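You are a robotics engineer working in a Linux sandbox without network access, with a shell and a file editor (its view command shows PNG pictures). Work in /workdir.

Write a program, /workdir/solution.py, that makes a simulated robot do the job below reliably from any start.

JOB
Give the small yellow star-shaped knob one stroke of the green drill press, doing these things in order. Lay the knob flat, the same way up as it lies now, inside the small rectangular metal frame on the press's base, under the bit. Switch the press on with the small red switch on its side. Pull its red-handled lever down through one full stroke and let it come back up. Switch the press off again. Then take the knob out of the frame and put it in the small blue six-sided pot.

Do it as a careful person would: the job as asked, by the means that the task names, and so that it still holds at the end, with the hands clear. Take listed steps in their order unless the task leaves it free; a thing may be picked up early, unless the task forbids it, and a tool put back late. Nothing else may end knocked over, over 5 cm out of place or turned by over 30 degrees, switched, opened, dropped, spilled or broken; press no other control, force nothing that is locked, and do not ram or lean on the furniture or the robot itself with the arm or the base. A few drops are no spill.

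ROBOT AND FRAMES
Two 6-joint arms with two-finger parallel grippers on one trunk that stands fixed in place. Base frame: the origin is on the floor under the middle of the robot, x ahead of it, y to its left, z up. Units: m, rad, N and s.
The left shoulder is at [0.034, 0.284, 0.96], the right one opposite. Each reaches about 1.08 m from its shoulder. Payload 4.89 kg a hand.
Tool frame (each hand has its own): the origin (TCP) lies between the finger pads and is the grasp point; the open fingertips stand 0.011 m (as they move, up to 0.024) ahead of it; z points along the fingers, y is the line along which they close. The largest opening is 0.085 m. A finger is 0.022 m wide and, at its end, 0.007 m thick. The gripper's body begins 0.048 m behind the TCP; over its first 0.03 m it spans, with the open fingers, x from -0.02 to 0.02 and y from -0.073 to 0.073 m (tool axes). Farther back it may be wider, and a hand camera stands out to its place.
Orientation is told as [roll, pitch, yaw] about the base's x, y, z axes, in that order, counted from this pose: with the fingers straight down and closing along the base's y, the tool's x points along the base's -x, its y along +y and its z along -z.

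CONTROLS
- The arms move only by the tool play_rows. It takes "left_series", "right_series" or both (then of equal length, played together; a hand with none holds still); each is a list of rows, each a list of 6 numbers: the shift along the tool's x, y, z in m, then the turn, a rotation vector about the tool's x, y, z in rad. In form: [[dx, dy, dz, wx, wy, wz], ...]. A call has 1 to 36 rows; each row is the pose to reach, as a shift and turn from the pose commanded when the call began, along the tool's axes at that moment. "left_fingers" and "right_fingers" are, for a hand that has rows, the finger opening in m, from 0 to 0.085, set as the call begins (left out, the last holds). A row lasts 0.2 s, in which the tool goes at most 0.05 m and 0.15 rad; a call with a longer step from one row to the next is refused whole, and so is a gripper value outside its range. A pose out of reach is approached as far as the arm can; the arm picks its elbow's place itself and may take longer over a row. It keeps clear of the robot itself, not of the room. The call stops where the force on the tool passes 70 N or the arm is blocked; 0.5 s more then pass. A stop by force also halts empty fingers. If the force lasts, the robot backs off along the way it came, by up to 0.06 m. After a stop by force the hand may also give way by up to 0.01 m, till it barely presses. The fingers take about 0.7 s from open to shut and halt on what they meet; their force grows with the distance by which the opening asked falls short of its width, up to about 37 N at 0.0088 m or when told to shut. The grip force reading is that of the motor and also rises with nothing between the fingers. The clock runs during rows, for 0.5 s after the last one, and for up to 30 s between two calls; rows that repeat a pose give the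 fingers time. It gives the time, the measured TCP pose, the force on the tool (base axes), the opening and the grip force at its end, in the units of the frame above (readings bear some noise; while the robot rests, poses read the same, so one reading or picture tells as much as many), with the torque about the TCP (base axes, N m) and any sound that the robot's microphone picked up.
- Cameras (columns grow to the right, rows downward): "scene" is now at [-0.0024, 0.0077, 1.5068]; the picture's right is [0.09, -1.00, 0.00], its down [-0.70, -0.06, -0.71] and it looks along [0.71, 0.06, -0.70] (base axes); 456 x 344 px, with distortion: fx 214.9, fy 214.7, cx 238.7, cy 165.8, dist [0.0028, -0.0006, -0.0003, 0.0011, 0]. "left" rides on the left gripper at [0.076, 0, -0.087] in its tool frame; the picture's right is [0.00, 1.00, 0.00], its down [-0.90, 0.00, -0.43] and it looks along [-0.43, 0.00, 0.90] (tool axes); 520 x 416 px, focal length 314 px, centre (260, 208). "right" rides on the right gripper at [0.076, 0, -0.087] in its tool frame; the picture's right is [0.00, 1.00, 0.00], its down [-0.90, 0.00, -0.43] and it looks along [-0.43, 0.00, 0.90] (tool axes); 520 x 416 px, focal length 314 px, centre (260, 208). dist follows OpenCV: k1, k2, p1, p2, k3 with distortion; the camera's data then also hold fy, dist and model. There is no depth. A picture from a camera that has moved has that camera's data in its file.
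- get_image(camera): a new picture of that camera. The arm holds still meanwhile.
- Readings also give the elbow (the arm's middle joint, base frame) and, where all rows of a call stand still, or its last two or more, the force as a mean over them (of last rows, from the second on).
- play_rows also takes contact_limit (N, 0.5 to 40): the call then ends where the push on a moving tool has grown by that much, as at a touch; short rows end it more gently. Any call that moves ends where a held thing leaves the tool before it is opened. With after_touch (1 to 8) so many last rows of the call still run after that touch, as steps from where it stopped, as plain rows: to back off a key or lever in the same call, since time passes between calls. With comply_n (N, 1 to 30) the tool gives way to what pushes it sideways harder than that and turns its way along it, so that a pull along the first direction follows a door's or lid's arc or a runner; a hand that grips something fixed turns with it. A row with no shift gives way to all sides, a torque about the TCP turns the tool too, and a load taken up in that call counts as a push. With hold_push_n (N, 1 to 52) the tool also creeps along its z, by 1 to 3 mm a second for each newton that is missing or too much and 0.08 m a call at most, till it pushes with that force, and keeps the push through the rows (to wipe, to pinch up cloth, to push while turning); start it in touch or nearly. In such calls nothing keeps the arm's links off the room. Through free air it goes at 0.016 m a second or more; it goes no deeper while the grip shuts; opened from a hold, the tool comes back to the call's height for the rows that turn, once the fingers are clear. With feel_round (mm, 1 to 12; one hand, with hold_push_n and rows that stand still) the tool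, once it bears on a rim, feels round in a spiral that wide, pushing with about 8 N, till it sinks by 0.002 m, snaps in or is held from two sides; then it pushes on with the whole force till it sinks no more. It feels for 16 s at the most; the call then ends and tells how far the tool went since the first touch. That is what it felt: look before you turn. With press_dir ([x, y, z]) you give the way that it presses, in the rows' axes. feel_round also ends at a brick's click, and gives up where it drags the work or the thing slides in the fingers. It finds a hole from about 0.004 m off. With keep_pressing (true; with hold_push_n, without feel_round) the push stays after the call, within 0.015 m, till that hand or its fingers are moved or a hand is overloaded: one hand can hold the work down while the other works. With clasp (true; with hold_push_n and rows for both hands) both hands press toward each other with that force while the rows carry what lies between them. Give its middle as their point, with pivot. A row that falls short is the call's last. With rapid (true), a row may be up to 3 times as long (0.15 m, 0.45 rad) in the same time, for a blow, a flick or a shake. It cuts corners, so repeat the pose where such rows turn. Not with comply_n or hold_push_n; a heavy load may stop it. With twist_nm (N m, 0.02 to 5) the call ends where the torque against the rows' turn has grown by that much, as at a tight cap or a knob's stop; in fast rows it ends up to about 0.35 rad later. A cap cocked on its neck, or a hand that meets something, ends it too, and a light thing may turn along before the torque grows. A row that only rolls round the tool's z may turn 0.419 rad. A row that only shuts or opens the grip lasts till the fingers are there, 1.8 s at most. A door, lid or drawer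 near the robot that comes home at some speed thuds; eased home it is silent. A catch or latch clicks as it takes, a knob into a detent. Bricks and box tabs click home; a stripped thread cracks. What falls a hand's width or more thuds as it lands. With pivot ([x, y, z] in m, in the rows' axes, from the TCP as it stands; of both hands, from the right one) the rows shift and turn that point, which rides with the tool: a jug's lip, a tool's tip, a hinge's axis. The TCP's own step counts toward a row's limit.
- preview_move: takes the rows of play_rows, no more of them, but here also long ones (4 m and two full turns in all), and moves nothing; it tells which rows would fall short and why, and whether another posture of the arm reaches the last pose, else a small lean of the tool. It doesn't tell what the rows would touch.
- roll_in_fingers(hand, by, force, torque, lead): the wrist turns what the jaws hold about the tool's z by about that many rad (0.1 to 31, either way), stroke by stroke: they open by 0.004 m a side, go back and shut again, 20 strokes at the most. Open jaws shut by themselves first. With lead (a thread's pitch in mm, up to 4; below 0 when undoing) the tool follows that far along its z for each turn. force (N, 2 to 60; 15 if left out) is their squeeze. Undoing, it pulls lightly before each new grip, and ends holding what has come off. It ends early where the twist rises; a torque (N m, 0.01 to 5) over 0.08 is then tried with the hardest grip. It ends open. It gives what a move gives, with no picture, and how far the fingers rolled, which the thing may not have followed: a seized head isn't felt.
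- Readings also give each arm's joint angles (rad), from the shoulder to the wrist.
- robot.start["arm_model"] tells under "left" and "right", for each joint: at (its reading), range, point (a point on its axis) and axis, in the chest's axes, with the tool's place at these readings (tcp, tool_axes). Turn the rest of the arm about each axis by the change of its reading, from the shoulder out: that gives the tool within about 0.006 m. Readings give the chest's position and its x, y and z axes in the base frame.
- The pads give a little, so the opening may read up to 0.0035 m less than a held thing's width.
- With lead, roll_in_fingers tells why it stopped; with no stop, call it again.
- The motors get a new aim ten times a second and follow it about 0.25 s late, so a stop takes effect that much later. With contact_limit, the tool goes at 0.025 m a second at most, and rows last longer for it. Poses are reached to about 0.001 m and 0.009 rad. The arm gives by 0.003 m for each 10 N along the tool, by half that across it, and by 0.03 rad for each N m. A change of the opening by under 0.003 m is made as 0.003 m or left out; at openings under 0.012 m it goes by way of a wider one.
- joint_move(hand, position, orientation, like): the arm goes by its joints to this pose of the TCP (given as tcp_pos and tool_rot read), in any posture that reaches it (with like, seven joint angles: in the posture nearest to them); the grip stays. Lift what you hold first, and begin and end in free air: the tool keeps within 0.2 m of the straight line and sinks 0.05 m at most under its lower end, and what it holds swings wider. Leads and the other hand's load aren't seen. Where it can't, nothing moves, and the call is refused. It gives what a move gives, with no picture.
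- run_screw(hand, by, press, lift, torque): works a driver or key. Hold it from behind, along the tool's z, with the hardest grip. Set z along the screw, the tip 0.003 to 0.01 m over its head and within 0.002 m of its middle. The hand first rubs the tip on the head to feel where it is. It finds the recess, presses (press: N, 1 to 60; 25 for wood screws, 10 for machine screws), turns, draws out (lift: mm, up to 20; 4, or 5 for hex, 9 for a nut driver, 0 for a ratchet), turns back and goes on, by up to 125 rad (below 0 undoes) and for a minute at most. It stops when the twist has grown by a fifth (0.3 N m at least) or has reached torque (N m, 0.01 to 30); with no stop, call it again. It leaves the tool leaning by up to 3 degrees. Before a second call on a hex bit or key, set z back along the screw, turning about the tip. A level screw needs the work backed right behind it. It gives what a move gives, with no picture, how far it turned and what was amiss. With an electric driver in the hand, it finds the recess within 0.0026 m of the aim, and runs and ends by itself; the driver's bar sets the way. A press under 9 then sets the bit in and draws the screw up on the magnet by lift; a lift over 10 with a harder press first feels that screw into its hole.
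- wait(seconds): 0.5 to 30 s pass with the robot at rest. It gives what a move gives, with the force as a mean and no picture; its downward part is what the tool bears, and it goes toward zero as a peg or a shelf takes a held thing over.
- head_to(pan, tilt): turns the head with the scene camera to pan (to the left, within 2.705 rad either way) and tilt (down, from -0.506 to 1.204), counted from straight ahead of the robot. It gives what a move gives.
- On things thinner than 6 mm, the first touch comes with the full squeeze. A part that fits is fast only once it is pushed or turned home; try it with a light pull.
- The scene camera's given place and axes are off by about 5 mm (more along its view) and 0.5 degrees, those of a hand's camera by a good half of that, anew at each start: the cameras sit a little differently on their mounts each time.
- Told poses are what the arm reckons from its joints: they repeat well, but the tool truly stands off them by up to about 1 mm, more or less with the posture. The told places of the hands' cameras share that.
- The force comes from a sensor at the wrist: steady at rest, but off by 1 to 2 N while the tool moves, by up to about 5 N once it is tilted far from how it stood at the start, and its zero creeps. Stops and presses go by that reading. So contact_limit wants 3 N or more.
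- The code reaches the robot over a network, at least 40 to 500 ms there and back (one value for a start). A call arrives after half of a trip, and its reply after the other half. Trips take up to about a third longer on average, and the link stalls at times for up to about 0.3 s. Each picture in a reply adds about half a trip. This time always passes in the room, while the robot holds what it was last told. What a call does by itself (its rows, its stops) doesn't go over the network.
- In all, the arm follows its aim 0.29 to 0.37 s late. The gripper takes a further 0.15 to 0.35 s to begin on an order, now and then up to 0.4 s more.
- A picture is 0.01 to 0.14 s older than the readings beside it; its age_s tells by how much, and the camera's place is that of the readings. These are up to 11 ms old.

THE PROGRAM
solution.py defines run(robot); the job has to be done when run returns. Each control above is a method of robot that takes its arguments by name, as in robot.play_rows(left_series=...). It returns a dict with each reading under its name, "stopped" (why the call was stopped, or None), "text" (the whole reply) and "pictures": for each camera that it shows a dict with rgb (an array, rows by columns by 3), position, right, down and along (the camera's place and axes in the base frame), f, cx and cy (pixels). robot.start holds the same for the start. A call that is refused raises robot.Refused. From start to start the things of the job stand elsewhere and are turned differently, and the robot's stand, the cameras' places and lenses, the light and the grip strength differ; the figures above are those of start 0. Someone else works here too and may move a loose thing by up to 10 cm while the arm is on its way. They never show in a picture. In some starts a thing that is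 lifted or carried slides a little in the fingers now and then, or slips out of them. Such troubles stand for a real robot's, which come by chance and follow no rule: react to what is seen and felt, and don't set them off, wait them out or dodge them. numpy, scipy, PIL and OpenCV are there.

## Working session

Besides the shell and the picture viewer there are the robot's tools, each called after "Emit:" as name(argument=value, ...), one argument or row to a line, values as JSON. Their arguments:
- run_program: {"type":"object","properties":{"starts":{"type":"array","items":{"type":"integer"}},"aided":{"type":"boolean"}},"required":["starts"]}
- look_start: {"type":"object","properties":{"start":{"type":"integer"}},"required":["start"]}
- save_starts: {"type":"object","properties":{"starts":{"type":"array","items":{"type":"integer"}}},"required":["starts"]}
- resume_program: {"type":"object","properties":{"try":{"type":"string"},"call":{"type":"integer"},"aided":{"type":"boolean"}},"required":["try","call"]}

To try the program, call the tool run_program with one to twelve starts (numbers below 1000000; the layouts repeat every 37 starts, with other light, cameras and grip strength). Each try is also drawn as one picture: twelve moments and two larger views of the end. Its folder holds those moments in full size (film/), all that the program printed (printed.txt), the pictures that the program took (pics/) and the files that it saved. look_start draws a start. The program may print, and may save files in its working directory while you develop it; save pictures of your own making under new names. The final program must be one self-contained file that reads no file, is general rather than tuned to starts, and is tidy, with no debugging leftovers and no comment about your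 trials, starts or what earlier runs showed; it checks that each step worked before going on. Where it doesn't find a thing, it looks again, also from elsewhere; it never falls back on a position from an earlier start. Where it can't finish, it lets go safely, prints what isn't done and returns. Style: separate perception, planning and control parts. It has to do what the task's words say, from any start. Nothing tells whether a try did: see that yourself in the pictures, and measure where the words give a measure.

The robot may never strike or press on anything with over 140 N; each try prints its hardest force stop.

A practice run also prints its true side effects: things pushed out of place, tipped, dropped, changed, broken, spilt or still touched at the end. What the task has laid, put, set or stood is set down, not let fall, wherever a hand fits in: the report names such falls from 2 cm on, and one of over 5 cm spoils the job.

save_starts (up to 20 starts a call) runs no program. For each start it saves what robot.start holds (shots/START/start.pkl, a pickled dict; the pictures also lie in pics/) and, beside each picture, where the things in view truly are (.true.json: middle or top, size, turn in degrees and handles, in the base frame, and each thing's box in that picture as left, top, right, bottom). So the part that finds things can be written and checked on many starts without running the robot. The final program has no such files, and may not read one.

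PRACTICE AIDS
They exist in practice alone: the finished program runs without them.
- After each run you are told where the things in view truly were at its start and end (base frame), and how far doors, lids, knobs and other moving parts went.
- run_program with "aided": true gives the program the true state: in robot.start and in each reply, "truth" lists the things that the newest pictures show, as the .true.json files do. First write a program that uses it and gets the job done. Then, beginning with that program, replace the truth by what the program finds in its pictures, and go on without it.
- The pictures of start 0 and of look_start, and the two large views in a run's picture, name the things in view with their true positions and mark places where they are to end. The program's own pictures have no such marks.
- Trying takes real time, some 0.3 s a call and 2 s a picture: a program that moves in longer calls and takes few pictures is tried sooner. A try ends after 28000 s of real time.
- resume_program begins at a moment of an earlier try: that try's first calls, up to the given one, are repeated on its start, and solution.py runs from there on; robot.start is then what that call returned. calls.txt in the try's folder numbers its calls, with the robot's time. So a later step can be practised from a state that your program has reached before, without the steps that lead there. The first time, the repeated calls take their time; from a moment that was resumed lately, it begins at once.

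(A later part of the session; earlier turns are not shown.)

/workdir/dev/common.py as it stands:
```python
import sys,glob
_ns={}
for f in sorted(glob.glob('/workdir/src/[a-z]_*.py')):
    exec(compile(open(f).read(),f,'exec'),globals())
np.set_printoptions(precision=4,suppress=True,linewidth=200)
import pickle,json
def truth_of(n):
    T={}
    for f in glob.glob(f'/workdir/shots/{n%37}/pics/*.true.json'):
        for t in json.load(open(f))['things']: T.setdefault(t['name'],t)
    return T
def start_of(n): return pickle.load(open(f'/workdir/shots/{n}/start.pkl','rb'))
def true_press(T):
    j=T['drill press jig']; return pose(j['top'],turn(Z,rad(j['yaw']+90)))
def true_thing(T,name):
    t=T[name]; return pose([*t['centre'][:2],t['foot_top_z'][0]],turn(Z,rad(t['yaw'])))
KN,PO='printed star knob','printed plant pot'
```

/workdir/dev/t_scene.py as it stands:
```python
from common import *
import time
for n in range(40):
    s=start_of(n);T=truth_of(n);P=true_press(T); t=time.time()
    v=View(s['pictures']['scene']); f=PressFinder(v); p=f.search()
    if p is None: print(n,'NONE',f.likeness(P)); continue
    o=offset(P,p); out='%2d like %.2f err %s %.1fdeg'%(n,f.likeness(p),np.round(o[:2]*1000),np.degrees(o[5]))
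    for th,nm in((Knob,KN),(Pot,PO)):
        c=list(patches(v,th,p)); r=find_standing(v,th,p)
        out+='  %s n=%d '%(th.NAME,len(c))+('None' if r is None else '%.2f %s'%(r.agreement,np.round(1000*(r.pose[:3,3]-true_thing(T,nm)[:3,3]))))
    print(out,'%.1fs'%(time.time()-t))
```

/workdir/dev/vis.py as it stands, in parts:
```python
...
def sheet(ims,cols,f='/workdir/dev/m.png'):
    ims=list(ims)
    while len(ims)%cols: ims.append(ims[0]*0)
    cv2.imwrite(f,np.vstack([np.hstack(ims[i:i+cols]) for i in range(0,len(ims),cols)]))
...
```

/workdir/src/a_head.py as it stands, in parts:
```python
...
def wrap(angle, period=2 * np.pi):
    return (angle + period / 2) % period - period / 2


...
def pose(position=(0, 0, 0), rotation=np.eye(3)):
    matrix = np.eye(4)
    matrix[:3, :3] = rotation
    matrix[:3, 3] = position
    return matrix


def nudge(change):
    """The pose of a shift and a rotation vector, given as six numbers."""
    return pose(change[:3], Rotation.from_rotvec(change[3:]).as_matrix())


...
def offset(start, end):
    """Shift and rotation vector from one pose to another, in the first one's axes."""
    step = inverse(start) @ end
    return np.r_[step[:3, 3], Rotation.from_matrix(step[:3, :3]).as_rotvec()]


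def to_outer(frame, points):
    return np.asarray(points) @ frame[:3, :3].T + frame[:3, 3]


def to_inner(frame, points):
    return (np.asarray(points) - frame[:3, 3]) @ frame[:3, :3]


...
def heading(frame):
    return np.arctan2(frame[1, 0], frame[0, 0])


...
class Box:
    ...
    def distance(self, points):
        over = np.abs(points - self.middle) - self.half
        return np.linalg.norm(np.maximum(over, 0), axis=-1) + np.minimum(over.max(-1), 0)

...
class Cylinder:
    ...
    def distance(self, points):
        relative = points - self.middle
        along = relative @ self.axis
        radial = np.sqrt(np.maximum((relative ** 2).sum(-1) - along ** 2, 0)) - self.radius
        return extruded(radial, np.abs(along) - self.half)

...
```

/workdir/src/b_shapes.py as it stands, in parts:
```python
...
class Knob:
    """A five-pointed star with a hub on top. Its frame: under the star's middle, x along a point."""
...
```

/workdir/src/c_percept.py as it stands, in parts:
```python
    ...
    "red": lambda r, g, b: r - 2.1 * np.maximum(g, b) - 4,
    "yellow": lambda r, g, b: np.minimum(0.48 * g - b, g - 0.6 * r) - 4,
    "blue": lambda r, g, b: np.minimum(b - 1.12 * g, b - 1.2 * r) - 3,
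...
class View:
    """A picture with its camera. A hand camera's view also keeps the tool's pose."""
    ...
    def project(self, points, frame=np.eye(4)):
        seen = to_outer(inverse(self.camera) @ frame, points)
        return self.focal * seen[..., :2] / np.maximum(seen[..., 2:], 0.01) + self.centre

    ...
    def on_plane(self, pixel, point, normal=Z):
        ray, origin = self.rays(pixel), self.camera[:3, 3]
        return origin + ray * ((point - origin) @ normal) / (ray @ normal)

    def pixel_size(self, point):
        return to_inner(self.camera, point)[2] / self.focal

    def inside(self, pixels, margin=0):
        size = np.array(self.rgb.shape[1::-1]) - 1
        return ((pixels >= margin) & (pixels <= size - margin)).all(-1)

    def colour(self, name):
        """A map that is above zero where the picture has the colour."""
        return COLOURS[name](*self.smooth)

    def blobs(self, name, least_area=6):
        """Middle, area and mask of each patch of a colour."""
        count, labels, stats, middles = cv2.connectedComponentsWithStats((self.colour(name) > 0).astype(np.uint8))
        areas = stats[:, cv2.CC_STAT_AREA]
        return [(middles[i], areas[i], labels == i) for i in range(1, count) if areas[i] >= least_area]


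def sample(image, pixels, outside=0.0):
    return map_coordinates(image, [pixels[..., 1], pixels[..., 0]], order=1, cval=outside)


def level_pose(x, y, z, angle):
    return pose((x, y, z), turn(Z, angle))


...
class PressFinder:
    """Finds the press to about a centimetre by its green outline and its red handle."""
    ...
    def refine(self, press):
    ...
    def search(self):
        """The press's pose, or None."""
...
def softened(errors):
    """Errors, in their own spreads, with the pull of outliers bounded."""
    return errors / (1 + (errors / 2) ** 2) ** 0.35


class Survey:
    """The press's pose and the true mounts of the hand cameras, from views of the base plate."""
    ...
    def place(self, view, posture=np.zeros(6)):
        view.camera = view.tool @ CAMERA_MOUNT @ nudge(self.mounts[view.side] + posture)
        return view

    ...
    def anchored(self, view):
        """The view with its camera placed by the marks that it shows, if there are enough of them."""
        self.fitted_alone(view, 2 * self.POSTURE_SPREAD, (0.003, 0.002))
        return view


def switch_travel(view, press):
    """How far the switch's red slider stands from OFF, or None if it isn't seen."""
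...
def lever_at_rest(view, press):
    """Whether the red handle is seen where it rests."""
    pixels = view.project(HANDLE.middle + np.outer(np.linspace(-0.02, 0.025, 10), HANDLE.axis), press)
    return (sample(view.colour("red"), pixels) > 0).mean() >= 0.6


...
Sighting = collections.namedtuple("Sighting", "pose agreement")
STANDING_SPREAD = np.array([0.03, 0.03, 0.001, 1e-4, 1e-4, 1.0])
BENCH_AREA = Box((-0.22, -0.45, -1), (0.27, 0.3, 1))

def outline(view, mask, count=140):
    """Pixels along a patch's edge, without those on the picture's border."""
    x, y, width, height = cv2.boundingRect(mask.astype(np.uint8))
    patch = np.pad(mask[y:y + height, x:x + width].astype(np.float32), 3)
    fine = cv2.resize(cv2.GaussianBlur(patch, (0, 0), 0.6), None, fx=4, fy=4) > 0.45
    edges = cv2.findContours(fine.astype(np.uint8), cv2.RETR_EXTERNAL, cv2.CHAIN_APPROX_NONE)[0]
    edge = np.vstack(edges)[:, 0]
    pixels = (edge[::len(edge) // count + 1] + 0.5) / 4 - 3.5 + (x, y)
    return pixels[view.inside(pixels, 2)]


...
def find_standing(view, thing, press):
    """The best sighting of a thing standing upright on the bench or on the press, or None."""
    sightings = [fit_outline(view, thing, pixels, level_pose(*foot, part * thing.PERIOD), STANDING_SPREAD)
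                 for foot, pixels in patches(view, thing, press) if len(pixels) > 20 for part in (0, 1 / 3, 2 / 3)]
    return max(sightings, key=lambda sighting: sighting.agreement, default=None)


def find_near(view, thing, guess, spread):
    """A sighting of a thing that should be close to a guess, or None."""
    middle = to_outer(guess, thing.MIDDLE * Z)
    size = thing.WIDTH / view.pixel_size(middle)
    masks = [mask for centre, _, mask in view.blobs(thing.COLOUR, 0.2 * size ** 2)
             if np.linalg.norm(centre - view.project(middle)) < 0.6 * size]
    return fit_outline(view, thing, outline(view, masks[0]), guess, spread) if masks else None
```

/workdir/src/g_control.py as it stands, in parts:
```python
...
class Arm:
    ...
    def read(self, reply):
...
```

```bash
cd /workdir/dev; cat > t_sv.py <<'EOF'
from common import *
import time
T=truth_of(35);P=true_press(T)
def ld(f):
    D=pickle.load(open('../runs/'+f+'.pkl','rb')); return View(D['pic'],f.split('/')[1].split('_')[1],D['tool'])
p0=PressFinder(View(start_of(35)['pictures']['scene'])).search()
S=Survey(p0); v=S.place(ld('005_start35/p02_right_v')); sc,S.press=PressFinder(v).refine(p0); print(sc,offset(P,S.press)*1000)
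for n in ('p02_right_v','p03_right_v','p04_right_v','p01_right_v','p10_left_v','p11_left_v'):
    t=time.time(); ok=S.add(ld('005_start35/'+n)); print(n,ok,len(S.views[-1][1]),offset(P,S.press)*1000,'\n    ',S.mounts['right']*1000,S.mounts['left']*1000,'%.1f'%(time.time()-t))
for n in('005_start35/p07_right_k','005_start35/p08_right_k','005_start35/p09_right_k','006_start35/p01_right_pre','006_start35/p02_right_at','005_start35/p01_right_v','005_start35/p14_left_p','005_start35/p15_left_p','006_start35/p08_right_back','008_start35/p01_right_off','007_start35/p10_right_drilled'):
    v=S.place(ld(n))
    for th in(Knob,Pot):
        t=time.time(); r=find_standing(v,th,S.press)
        if r: print(n,th.NAME,'%.2f'%r.agreement,to_inner(P,r.pose[:3,3])*1000,'%.1f'%np.degrees(wrap(heading(r.pose),th.PERIOD)),'%.1fs'%(time.time()-t))
for n,k in(('006_start35/p05_right_hover',(-0.05,0,0.025)),('006_start35/p06_right_over',(0,0,0.009)),('006_start35/p07_right_down',(0,0,0)),('006_start35/p08_right_back',(0,0,0)),('008_start35/p01_right_off',(-0.011,0,0))):
    v=S.place(ld(n)); c=v.camera; S.anchored(v); 
    for sp in ([0.004,0.001,0.004,0.02,0.1,0.1],[0.004,0.001,0.004,0.001,0.001,0.1]):
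      r=find_near(v,Knob,P@level_pose(*k,rad(18))@nudge([0.002,0,-0.002,0,0,0.05]),np.array(sp)); print(n,offset(c,v.camera)*1000,'%.2f'%r.agreement,to_inner(S.press,r.pose[:3,3])*1000,np.degrees(offset(S.press,r.pose)[3:]))
for n in('p10_left_sw0','p11_left_sw1','p12_left_sw2','p13_left_sw3'): print(n,switch_travel(S.place(ld('006_start35/'+n)),S.press))
for n in('p14_right_lv0','p15_right_lv1','p18_right_lv2','p19_right_lv3'): print(n,lever_at_rest(S.place(ld('006_start35/'+n)),S.press))
EOF
python3 t_sv.py
```

```text
0.6952437572907859 [1.8549 2.7448 0.     0.     0.     6.9935]
p02_right_v True 22 [0.3533 0.9944 6.5471 0.     0.     2.4032] 
     [ 0.0397 -0.0683  0.1346 -0.1946  0.5092  0.388 ] [ 0.  0.  0.  0.  0. -0.] 0.1
p03_right_v True 22 [-1.3894  0.4324 -0.3329  0.      0.      3.8355] 
     [-0.0158 -5.1538  4.5508  1.348  -1.3323 -1.4383] [-0. -0. -0.  0. -0. -0.] 0.1
p04_right_v True 19 [-1.5091  0.3007  0.2774  0.      0.      3.4677] 
     [-0.0636 -4.8168  4.0403  1.2611 -1.8321 -1.2602] [ 0.  0.  0.  0.  0. -0.] 0.2
p01_right_v True 21 [-1.1509 -0.0369  0.2982  0.      0.      1.4664] 
     [-0.0544 -4.5501  4.3302  1.748  -3.5942 -0.1843] [-0.  0. -0. -0. -0. -0.] 0.2
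p10_left_v True 22 [-1.1974  0.4971  0.3277  0.      0.      0.5075] 
     [ 0.6156 -4.5525  4.2799  1.7516 -4.1272  0.4273] [-0.6865  0.0766  0.5611 -7.6243  0.8015 -1.5645] 0.4
p11_left_v True 21 [-1.2935 -0.5219  0.3445  0.      0.      0.453 ] 
     [-0.3658 -4.5955  4.1996  1.7518 -4.2375  0.409 ] [-1.6029  0.5725  0.1504 -5.7043  0.7794 -2.6185] 0.4
005_start35/p07_right_k knob 0.95 [  69.1298 -133.669   -19.6854] 1.4 0.3s
005_start35/p08_right_k knob 0.90 [  69.8868 -133.7198  -20.4269] 1.7 0.4s
005_start35/p09_right_k knob 0.96 [  69.0741 -134.2887  -19.2331] 0.7 0.3s
006_start35/p01_right_pre knob 0.89 [  68.0673 -133.2402  -19.5848] -0.2 0.3s
006_start35/p02_right_at knob 0.56 [  70.4049 -133.9258  -20.8524] 2.4 0.4s
005_start35/p01_right_v knob 0.97 [  69.4008 -132.933   -19.1284] 0.6 0.3s
005_start35/p01_right_v pot 0.95 [-16.9883 134.9795 -21.4463] 8.9 0.3s
005_start35/p14_left_p pot 0.96 [-17.7997 134.5351 -20.4148] 7.5 0.3s
005_start35/p15_left_p knob 0.51 [ 13.4813 -80.9373   2.7326] -15.9 0.3s
005_start35/p15_left_p pot 0.94 [-18.9608 134.9365 -20.0907] 4.7 0.3s
006_start35/p08_right_back knob 0.87 [-1.4763 -1.0169  0.0841] 17.7 0.3s
006_start35/p08_right_back pot 0.74 [-18.7729 133.2932 -20.3031] 9.5 0.2s
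008_start35/p01_right_off knob 0.49 [-7.7505 -1.9736 -0.5823] 28.6 0.3s
008_start35/p01_right_off pot 0.72 [-20.3749 131.2928 -20.0206] 14.2 0.2s
007_start35/p10_right_drilled knob 0.80 [-1.1734 -1.4535  0.1889] 19.2 0.2s
007_start35/p10_right_drilled pot 0.75 [-19.1284 133.1514 -20.1796] 8.0 0.2s
006_start35/p05_right_hover [ 0.0366  0.8004  0.6947  0.2353  0.3084 -1.3354] 0.70 [-46.1025  -0.1065  23.3921] [-0.4191  1.3701 19.0915]
006_start35/p05_right_hover [ 0.0366  0.8004  0.6947  0.2353  0.3084 -1.3354] 0.69 [-45.9142  -0.0299  23.5103] [-0.0011  0.0061 19.2156]
006_start35/p06_right_over [0.0988 0.4196 0.232  0.2136 0.2481 0.5803] 0.68 [ 4.2002 -0.2035  7.3166] [-0.4298  1.3611 18.9913]
006_start35/p06_right_over [0.0988 0.4196 0.232  0.2136 0.2481 0.5803] 0.69 [ 4.4874 -0.1296  7.4282] [ 0.0019  0.0045 19.0567]
006_start35/p07_right_down [ 0.2496  0.4316  0.7899  0.0259 -0.0714 -0.5356] 0.61 [ 3.9681 -0.0638 -1.512 ] [ 0.1454  1.8709 20.5103]
006_start35/p07_right_down [ 0.2496  0.4316  0.7899  0.0259 -0.0714 -0.5356] 0.60 [ 4.645  -0.0796 -1.4999] [ 0.0012  0.0074 20.4084]
006_start35/p08_right_back [ 0.4262  0.5688  0.8838  0.3034 -0.7178 -0.5721] 0.93 [ 4.1501 -0.0786 -1.4667] [ 0.3716  0.6269 19.772 ]
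006_start35/p08_right_back [ 0.4262  0.5688  0.8838  0.3034 -0.7178 -0.5721] 0.93 [ 4.1015 -0.12   -1.3528] [ 0.0014  0.0015 19.5175]
008_start35/p01_right_off [ 0.325   0.4803  0.9016 -1.5715 -0.0323  2.3993] 0.72 [-7.502  -1.3755 -0.5537] [-0.4962  7.2503 19.163 ]
008_start35/p01_right_off [ 0.325   0.4803  0.9016 -1.5715 -0.0323  2.3993] 0.51 [-5.708  -1.0586 -1.1459] [ 0.0007  0.0068 21.0852]
p10_left_sw0 -0.0005553609275129046
p11_left_sw1 -0.0004473651239394888
p12_left_sw2 0.01361235650536144
p13_left_sw3 0.01350484737448146
p14_right_lv0 True
p15_right_lv1 True
p18_right_lv2 False
p19_right_lv3 True
```

```bash
cd /workdir/dev; cat > t.py <<'EOF'
exec(open('t_sv.py').read().split("for n in('005_start35/p07")[0])
import vis
ims=[]
def draw(v,th,Kp,k=5,half=60):
    u,w=v.project(to_outer(Kp,[0,0,0.012])); M=np.array([[k,0,k*(half-u)],[0,k,k*(half*0.7-w)]])
    c=np.clip(cv2.warpAffine(255*(v.rgb[...,::-1]/255)**0.7,M,(2*half*k,int(1.4*half*k)),flags=cv2.INTER_CUBIC),0,255).astype(np.uint8)
    for _,a,m in v.blobs(th.COLOUR,100):
        for p in outline(v,m,300): cv2.circle(c,tuple(np.int32(p*k+M[:,2])),1,(0,0,255),-1)
    a=np.arange(40)*np.pi/20
    for pts in (Knob.rim(),Knob.rim()+Knob.STAR_HEIGHT*Z,np.c_[0.008*np.cos(a),0.008*np.sin(a),0*a+0.024]): cv2.polylines(c,[np.int32(v.project(pts,Kp)*k+M[:,2])],True,(255,255,0))
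    return c
for n,k in(('006_start35/p05_right_hover',(-0.05,0,0.025)),('006_start35/p06_right_over',(0,0,0.009)),('006_start35/p07_right_down',(0,0,0)),('006_start35/p08_right_back',(0,0,0)),('008_start35/p01_right_off',(-0.011,0,0)),('007_start35/p10_right_drilled',(0,0,0))):
    v=S.anchored(S.place(ld(n))); ims.append(draw(v,Knob,S.press@level_pose(*k,rad(18))))
vis.sheet(ims,3)
EOF
python3 t.py >/dev/null
```

```text
(no output)
```

View /workdir/dev/m.png

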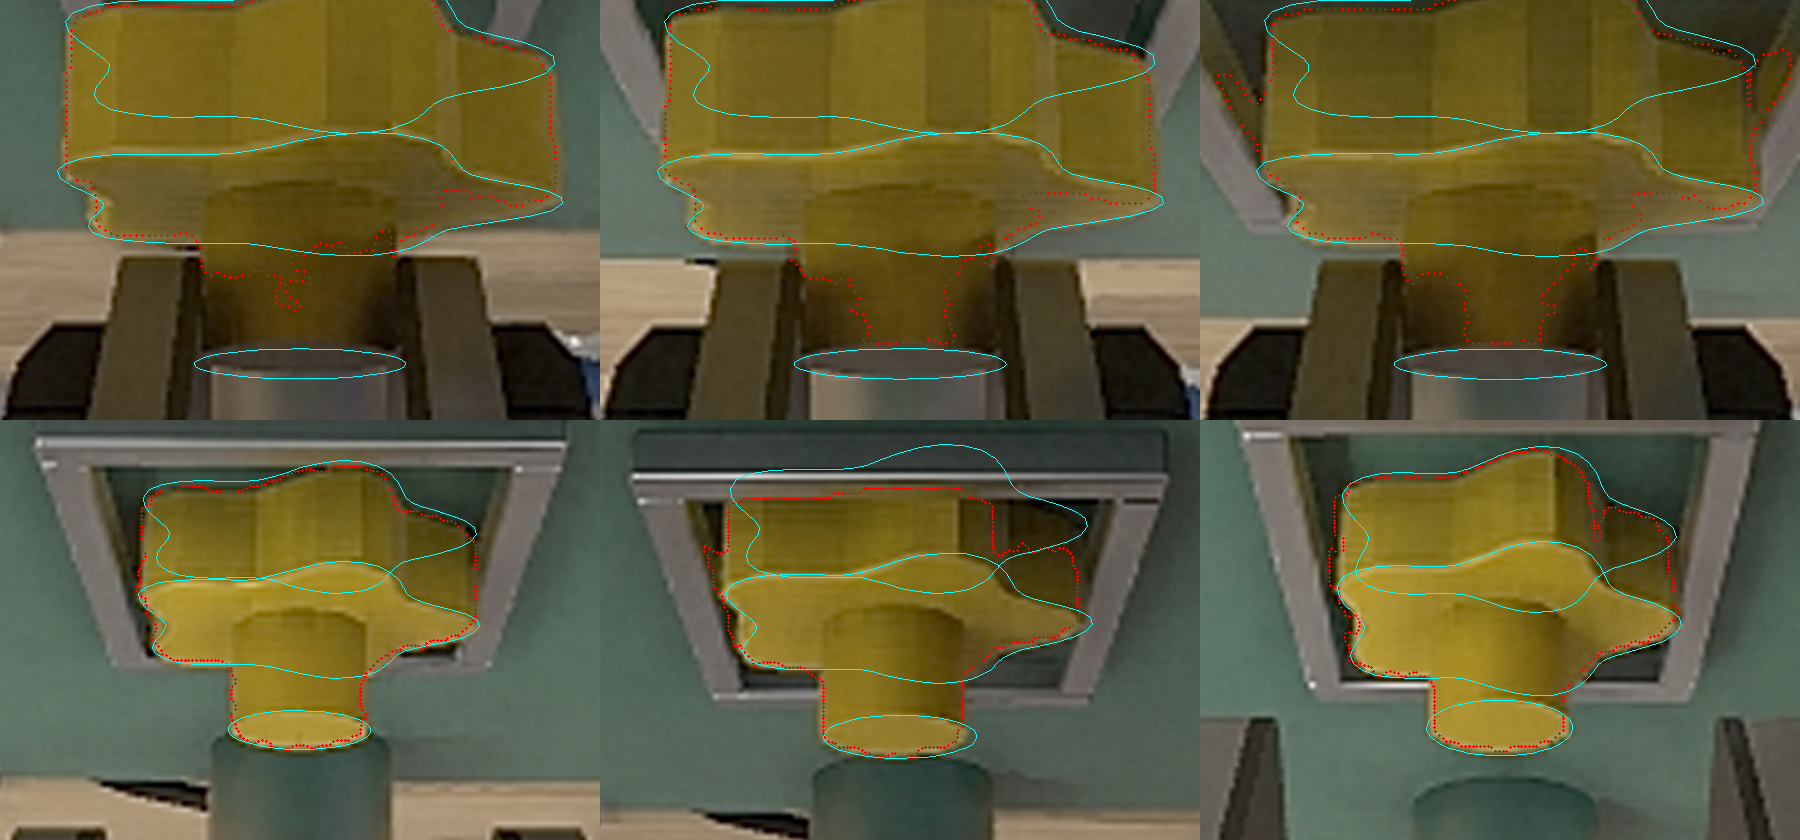

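```bash
cd /workdir/src; python3 - <<'EOF'
s=open('c_percept.py').read()
i=s.index('def outline(')
s=s[:i]+'''def outline(view, colour, mask, count=140):
    """Pixels along a patch's edge, where it is sharp and off the picture's border."""
    x, y, width, height = cv2.boundingRect(mask.astype(np.uint8))
    patch = np.pad(mask[y:y + height, x:x + width].astype(np.float32), 3)
    fine = cv2.resize(cv2.GaussianBlur(patch, (0, 0), 0.6), None, fx=4, fy=4) > 0.45
    edges = cv2.findContours(fine.astype(np.uint8), cv2.RETR_EXTERNAL, cv2.CHAIN_APPROX_NONE)[0]
    edge = np.vstack(edges)[:, 0]
    pixels = (edge[::len(edge) // count + 1] + 0.5) / 4 - 3.5 + (x, y)
    sharpness = sample(np.hypot(*np.gradient(view.colour(colour))), pixels)
    return pixels[view.inside(pixels, 2) & (sharpness > 0.35 * np.median(sharpness))]


def off_the_frame(view, press, pixels):
    """The pixels that show neither the metal frame's top nor its walls, which mirror the knob."""
    origin, rays = to_inner(press, view.camera[:3, 3]), view.rays(pixels) @ press[:3, :3]
    hidden = np.zeros(len(pixels), bool)
    for height in np.linspace(0, FRAME_WALL, 6):
        points = origin + rays * ((height - origin[2]) / rays[:, 2:])
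        beyond = (np.abs(points[:, :2]) - FRAME_INSIDE).max(1)
        hidden |= (beyond > -0.001) & (beyond < 0.002)
    return pixels[~hidden]


def fit_outline(view, thing, pixels, guess, spread):
    """The pose near a guess at which the rays through an outline just graze the thing."""
    if len(pixels) < 20:
        return Sighting(guess, 0.0)
    middle = to_outer(guess, thing.HEIGHT / 2 * Z)
    rays, origin, pixel = view.rays(pixels), view.camera[:3, 3], view.pixel_size(middle)
    depths = rays @ (middle - origin)
    points = origin + (depths[:, None] + np.linspace(-1.4, 1.4, 70) * thing.RADIUS)[..., None] * rays[:, None]

    def misses(scaled):
        erosion = 0.5 * (1 + scaled[6]) * pixel
        distances = thing.distance(to_inner(guess @ nudge(scaled[:6] * spread), points)).min(1)
        return (distances + erosion) / (0.0002 + 0.5 * pixel)

    best = least_squares(lambda scaled: np.r_[0.4 * softened(misses(scaled)), scaled], np.zeros(7),
                         x_scale="jac", max_nfev=30).x
    return Sighting(guess @ nudge(best[:6] * spread), np.mean(np.exp(-0.5 * (misses(best) / 1.5) ** 2)))


def support_under(press, point):
    """Height of the base plate or of the bench, whichever lies under a point."""
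    on_plate = PRESS_GREEN["plate"].distance(to_inner(press, point) * (1, 1, 0)) <= 0
    return press[2, 3] - (0 if on_plate else PLATE_THICKNESS)


def patches(view, thing, press):
    """Foot point and outline of each lone patch on the bench that has a thing's colour and size."""
    coloured = view.colour(thing.COLOUR) > 0
    for middle, area, mask in view.blobs(thing.COLOUR):
        height = support_under(press, view.on_plane(middle, press[:3, 3] + thing.MIDDLE * Z))
        point = view.on_plane(middle, (height + thing.MIDDLE) * Z)
        width = np.sqrt(4 * area / np.pi) * view.pixel_size(point)
        if BENCH_AREA.distance(to_inner(press, point)) > 0 or not 0.55 < width / thing.WIDTH < 1.45:
            continue
        around = cv2.dilate(mask.astype(np.uint8), np.ones((9, 9), np.uint8)) > mask
        if coloured[around].mean() < 0.08:
            yield point - thing.MIDDLE * Z, off_the_frame(view, press, outline(view, thing.COLOUR, mask))


def find_standing(view, thing, press):
    """Sightings of a thing standing upright on the bench or on the press, the likeliest first."""
    sightings = [max((fit_outline(view, thing, pixels, level_pose(*foot, part * thing.PERIOD), STANDING_SPREAD)
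                      for part in (0, 1 / 3, 2 / 3)), key=lambda sighting: sighting.agreement)
                 for foot, pixels in patches(view, thing, press)]
    return sorted(sightings, key=lambda sighting: -sighting.agreement)


def find_near(view, thing, press, guess, spread):
    """A sighting of a thing that should be close to a guess."""
    middle = to_outer(guess, thing.MIDDLE * Z)
    size = thing.WIDTH / view.pixel_size(middle)
    for centre, _, mask in view.blobs(thing.COLOUR, 0.2 * size ** 2):
        if np.linalg.norm(centre - view.project(middle)) < 0.6 * size:
            pixels = off_the_frame(view, press, outline(view, thing.COLOUR, mask))
            return fit_outline(view, thing, pixels, guess, spread)
    return Sighting(guess, 0.0)
'''
s=s.replace("np.minimum(0.48 * g - b, g - 0.6 * r) - 4","np.minimum(0.5 * g - b, g - 0.6 * r) - 3")
open('c_percept.py','w').write(s)
EOF
cd ../dev; sed -i 's/r=find_standing(v,th,S.press)/r=(find_standing(v,th,S.press)+[None])[0]/; s/find_near(v,Knob,/find_near(v,Knob,S.press,/' t_sv.py; sed -i 's/r=find_standing(v,th,p)/r=(find_standing(v,th,p)+[None])[0]/' t_scene.py; python3 t_sv.py | tail -36; python3 t_scene.py | cut -c1-3,36-
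```

```text
p11_left_v True 21 [-1.2935 -0.5219  0.3445  0.      0.      0.453 ] 
     [-0.3658 -4.5955  4.1996  1.7518 -4.2375  0.409 ] [-1.6029  0.5725  0.1504 -5.7043  0.7794 -2.6185] 0.4
005_start35/p07_right_k knob 0.96 [  68.8504 -133.6219  -19.1427] 1.1 0.2s
005_start35/p08_right_k knob 0.95 [  67.5263 -133.661   -19.7296] 1.0 0.3s
005_start35/p09_right_k knob 0.97 [  68.314  -134.6618  -18.5045] 0.8 0.2s
006_start35/p01_right_pre knob 0.98 [  67.3403 -132.9677  -19.2328] 1.1 0.2s
006_start35/p02_right_at knob 0.68 [  62.7487 -131.7028  -18.6912] -1.4 0.2s
005_start35/p01_right_v knob 0.97 [  69.2592 -132.859   -19.1561] 0.8 0.2s
005_start35/p01_right_v pot 0.96 [-17.8502 134.4553 -20.3134] 8.7 0.3s
005_start35/p14_left_p pot 0.97 [-18.5821 134.3903 -19.2797] 8.0 0.2s
005_start35/p15_left_p knob 0.54 [ 15.2898 -67.723   -0.0105] -29.7 0.3s
005_start35/p15_left_p pot 0.95 [-19.2472 134.8353 -20.0381] 6.4 0.3s
006_start35/p08_right_back knob 0.97 [-3.4107 -1.0193  0.8929] 20.0 0.2s
006_start35/p08_right_back pot 0.84 [-21.2705 131.4438 -19.367 ] 5.7 0.2s
008_start35/p01_right_off knob 0.92 [-12.1985  -1.7234   0.0439] 20.7 0.1s
008_start35/p01_right_off pot 0.83 [-21.7993 130.797  -19.3553] 0.4 0.2s
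007_start35/p10_right_drilled knob 0.97 [-3.437  -1.2964  1.1267] 20.4 0.1s
007_start35/p10_right_drilled pot 0.83 [-20.868  131.7026 -19.2309] 4.4 0.1s
006_start35/p05_right_hover [ 0.0366  0.8004  0.6947  0.2353  0.3084 -1.3354] 0.89 [-46.4233  -0.0293  23.6994] [-0.0203 -0.5552 19.4403]
006_start35/p05_right_hover [ 0.0366  0.8004  0.6947  0.2353  0.3084 -1.3354] 0.89 [-46.9053  -0.0207  23.796 ] [-0.     -0.0009 19.2355]
006_start35/p06_right_over [0.0988 0.4196 0.232  0.2136 0.2481 0.5803] 0.86 [ 3.7295 -0.0326  7.7465] [ 0.1195 -0.7124 20.0913]
006_start35/p06_right_over [0.0988 0.4196 0.232  0.2136 0.2481 0.5803] 0.86 [ 3.8193 -0.0444  7.6635] [ 0.0001 -0.0012 19.9599]
006_start35/p07_right_down [ 0.184   0.4663  0.8547  0.6221  0.7992 -0.4992] 0.83 [ 4.1432  0.1177 -1.4306] [ 0.1347 -0.0003 20.742 ]
006_start35/p07_right_down [ 0.184   0.4663  0.8547  0.6221  0.7992 -0.4992] 0.83 [ 4.1868  0.0935 -1.4517] [ 0.0008 -0.0004 20.7706]
006_start35/p08_right_back [ 0.4262  0.5688  0.8838  0.3034 -0.7178 -0.5721] 0.94 [ 3.5204  0.048  -0.8966] [ 0.3535 -1.6517 21.5136]
006_start35/p08_right_back [ 0.4262  0.5688  0.8838  0.3034 -0.7178 -0.5721] 0.94 [ 3.4276 -0.1201 -1.0216] [ 0.0005 -0.0014 20.9024]
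008_start35/p01_right_off [ 0.3307  0.493   0.8419 -1.5687 -0.1105  2.3979] 0.94 [-6.9865 -0.673  -0.7309] [ 0.3201  2.2396 24.6891]
008_start35/p01_right_off [ 0.3307  0.493   0.8419 -1.5687 -0.1105  2.3979] 0.93 [-6.794  -0.6202 -0.6275] [ 0.0011  0.001  25.7082]
p10_left_sw0 -0.0005553609275129046
p11_left_sw1 -0.0004473651239394888
p12_left_sw2 0.01361235650536144
p13_left_sw3 0.01350484737448146
p14_right_lv0 True
p15_right_lv1 True
p18_right_lv2 False
p19_right_lv3 True
 0  knob n=2 0.97 [240.  -6.   0.]  pot n=1 0.97 [-19.   6.  -0.] 1.0s
 1 knob n=1 0.97 [-5. -3.  0.]  pot n=1 0.95 [-4. -6. -0.] 0.8s
 2   knob n=1 0.96 [-14.  -2.   0.]  pot n=1 0.97 [-11.  -3.  -0.] 0.9s
 3 g  knob n=1 0.96 [  9. -10.   0.]  pot n=1 0.96 [ 9. -8. -0.] 0.8s
 4  knob n=1 0.94 [-6. -6.  0.]  pot n=1 0.93 [-3. -4. -0.] 0.9s
 5 knob n=1 0.94 [10.  6.  0.]  pot n=1 0.98 [ 8.  6. -0.] 0.9s
 6 g  knob n=1 0.96 [-9. -8.  0.]  pot n=1 0.95 [-7. -6. -0.] 0.8s
 7 nob n=1 0.96 [ 3.  6. -0.]  pot n=1 0.98 [ 7.  7. -0.] 0.8s
 8 knob n=1 0.94 [ 0. -3. -0.]  pot n=1 0.94 [ 4. -4. -0.] 0.9s
 9 knob n=1 0.95 [-0. -4. -0.]  pot n=1 0.98 [-0. -3.  0.] 0.8s
10   knob n=1 0.96 [-15.  -4.   0.]  pot n=1 0.90 [-10.  -5.  -0.] 0.9s
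11 knob n=1 0.95 [-0. -1.  0.]  pot n=1 0.98 [-0. -2. -0.] 0.8s
12 knob n=1 0.98 [-2. -1.  0.]  pot n=1 0.95 [-3. -2. -0.] 0.8s
13 g  knob n=1 0.98 [-16.  -4.   0.]  pot n=1 0.96 [-12.  -9.  -0.] 0.8s
14 knob n=1 0.97 [8. 1. 0.]  pot n=1 0.95 [10. -0.  0.] 0.8s
15 knob n=1 0.96 [-5.  3.  0.]  pot n=1 0.97 [-4.  2. -0.] 0.8s
16 nob n=1 0.94 [12.  6.  0.]  pot n=1 0.90 [ 9.  7. -0.] 1.0s
17 g  knob n=1 0.95 [-10.   3.   0.]  pot n=1 0.96 [-8. -0. -0.] 0.8s
18  knob n=1 0.96 [10. -9.  0.]  pot n=1 0.91 [10. -7. -0.] 0.9s
19 knob n=1 0.94 [ 9. -7.  0.]  pot n=1 0.92 [ 6.  0. -0.] 0.8s
20  knob n=1 0.95 [-0. -7.  0.]  pot n=1 0.94 [ 4. -4. -0.] 0.9s
21  knob n=1 0.97 [16. -4.  0.]  pot n=1 0.95 [12.  3.  0.] 0.9s
22 knob n=1 0.97 [14.  4. -0.]  pot n=1 0.97 [12.  2. -0.] 0.8sTraceback (most recent call last):
  File "/workdir/dev/t_scene.py", line 9, in <module>
    c=list(patches(v,th,p)); r=(find_standing(v,th,p)+[None])[0]
  File "/workdir/src/c_percept.py", line 330, in patches
    yield point - thing.MIDDLE * Z, off_the_frame(view, press, outline(view, thing.COLOUR, mask))
                                                               ~~~~~~~^^^^^^^^^^^^^^^^^^^^^^^^^^
  File "/workdir/src/c_percept.py", line 277, in outline
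    edge = np.vstack(edges)[:, 0]
           ~~~~~~~~~^^^^^^^
    return _nx.concatenate(arrs, 0, dtype=dtype, casting=casting)
           ~~~~~~~~~~~~~~~^^^^^^^^^^^^^^^^^^^^^^^^^^^^^^^^^^^^^^^
ValueError: need at least one array to concatenate
```

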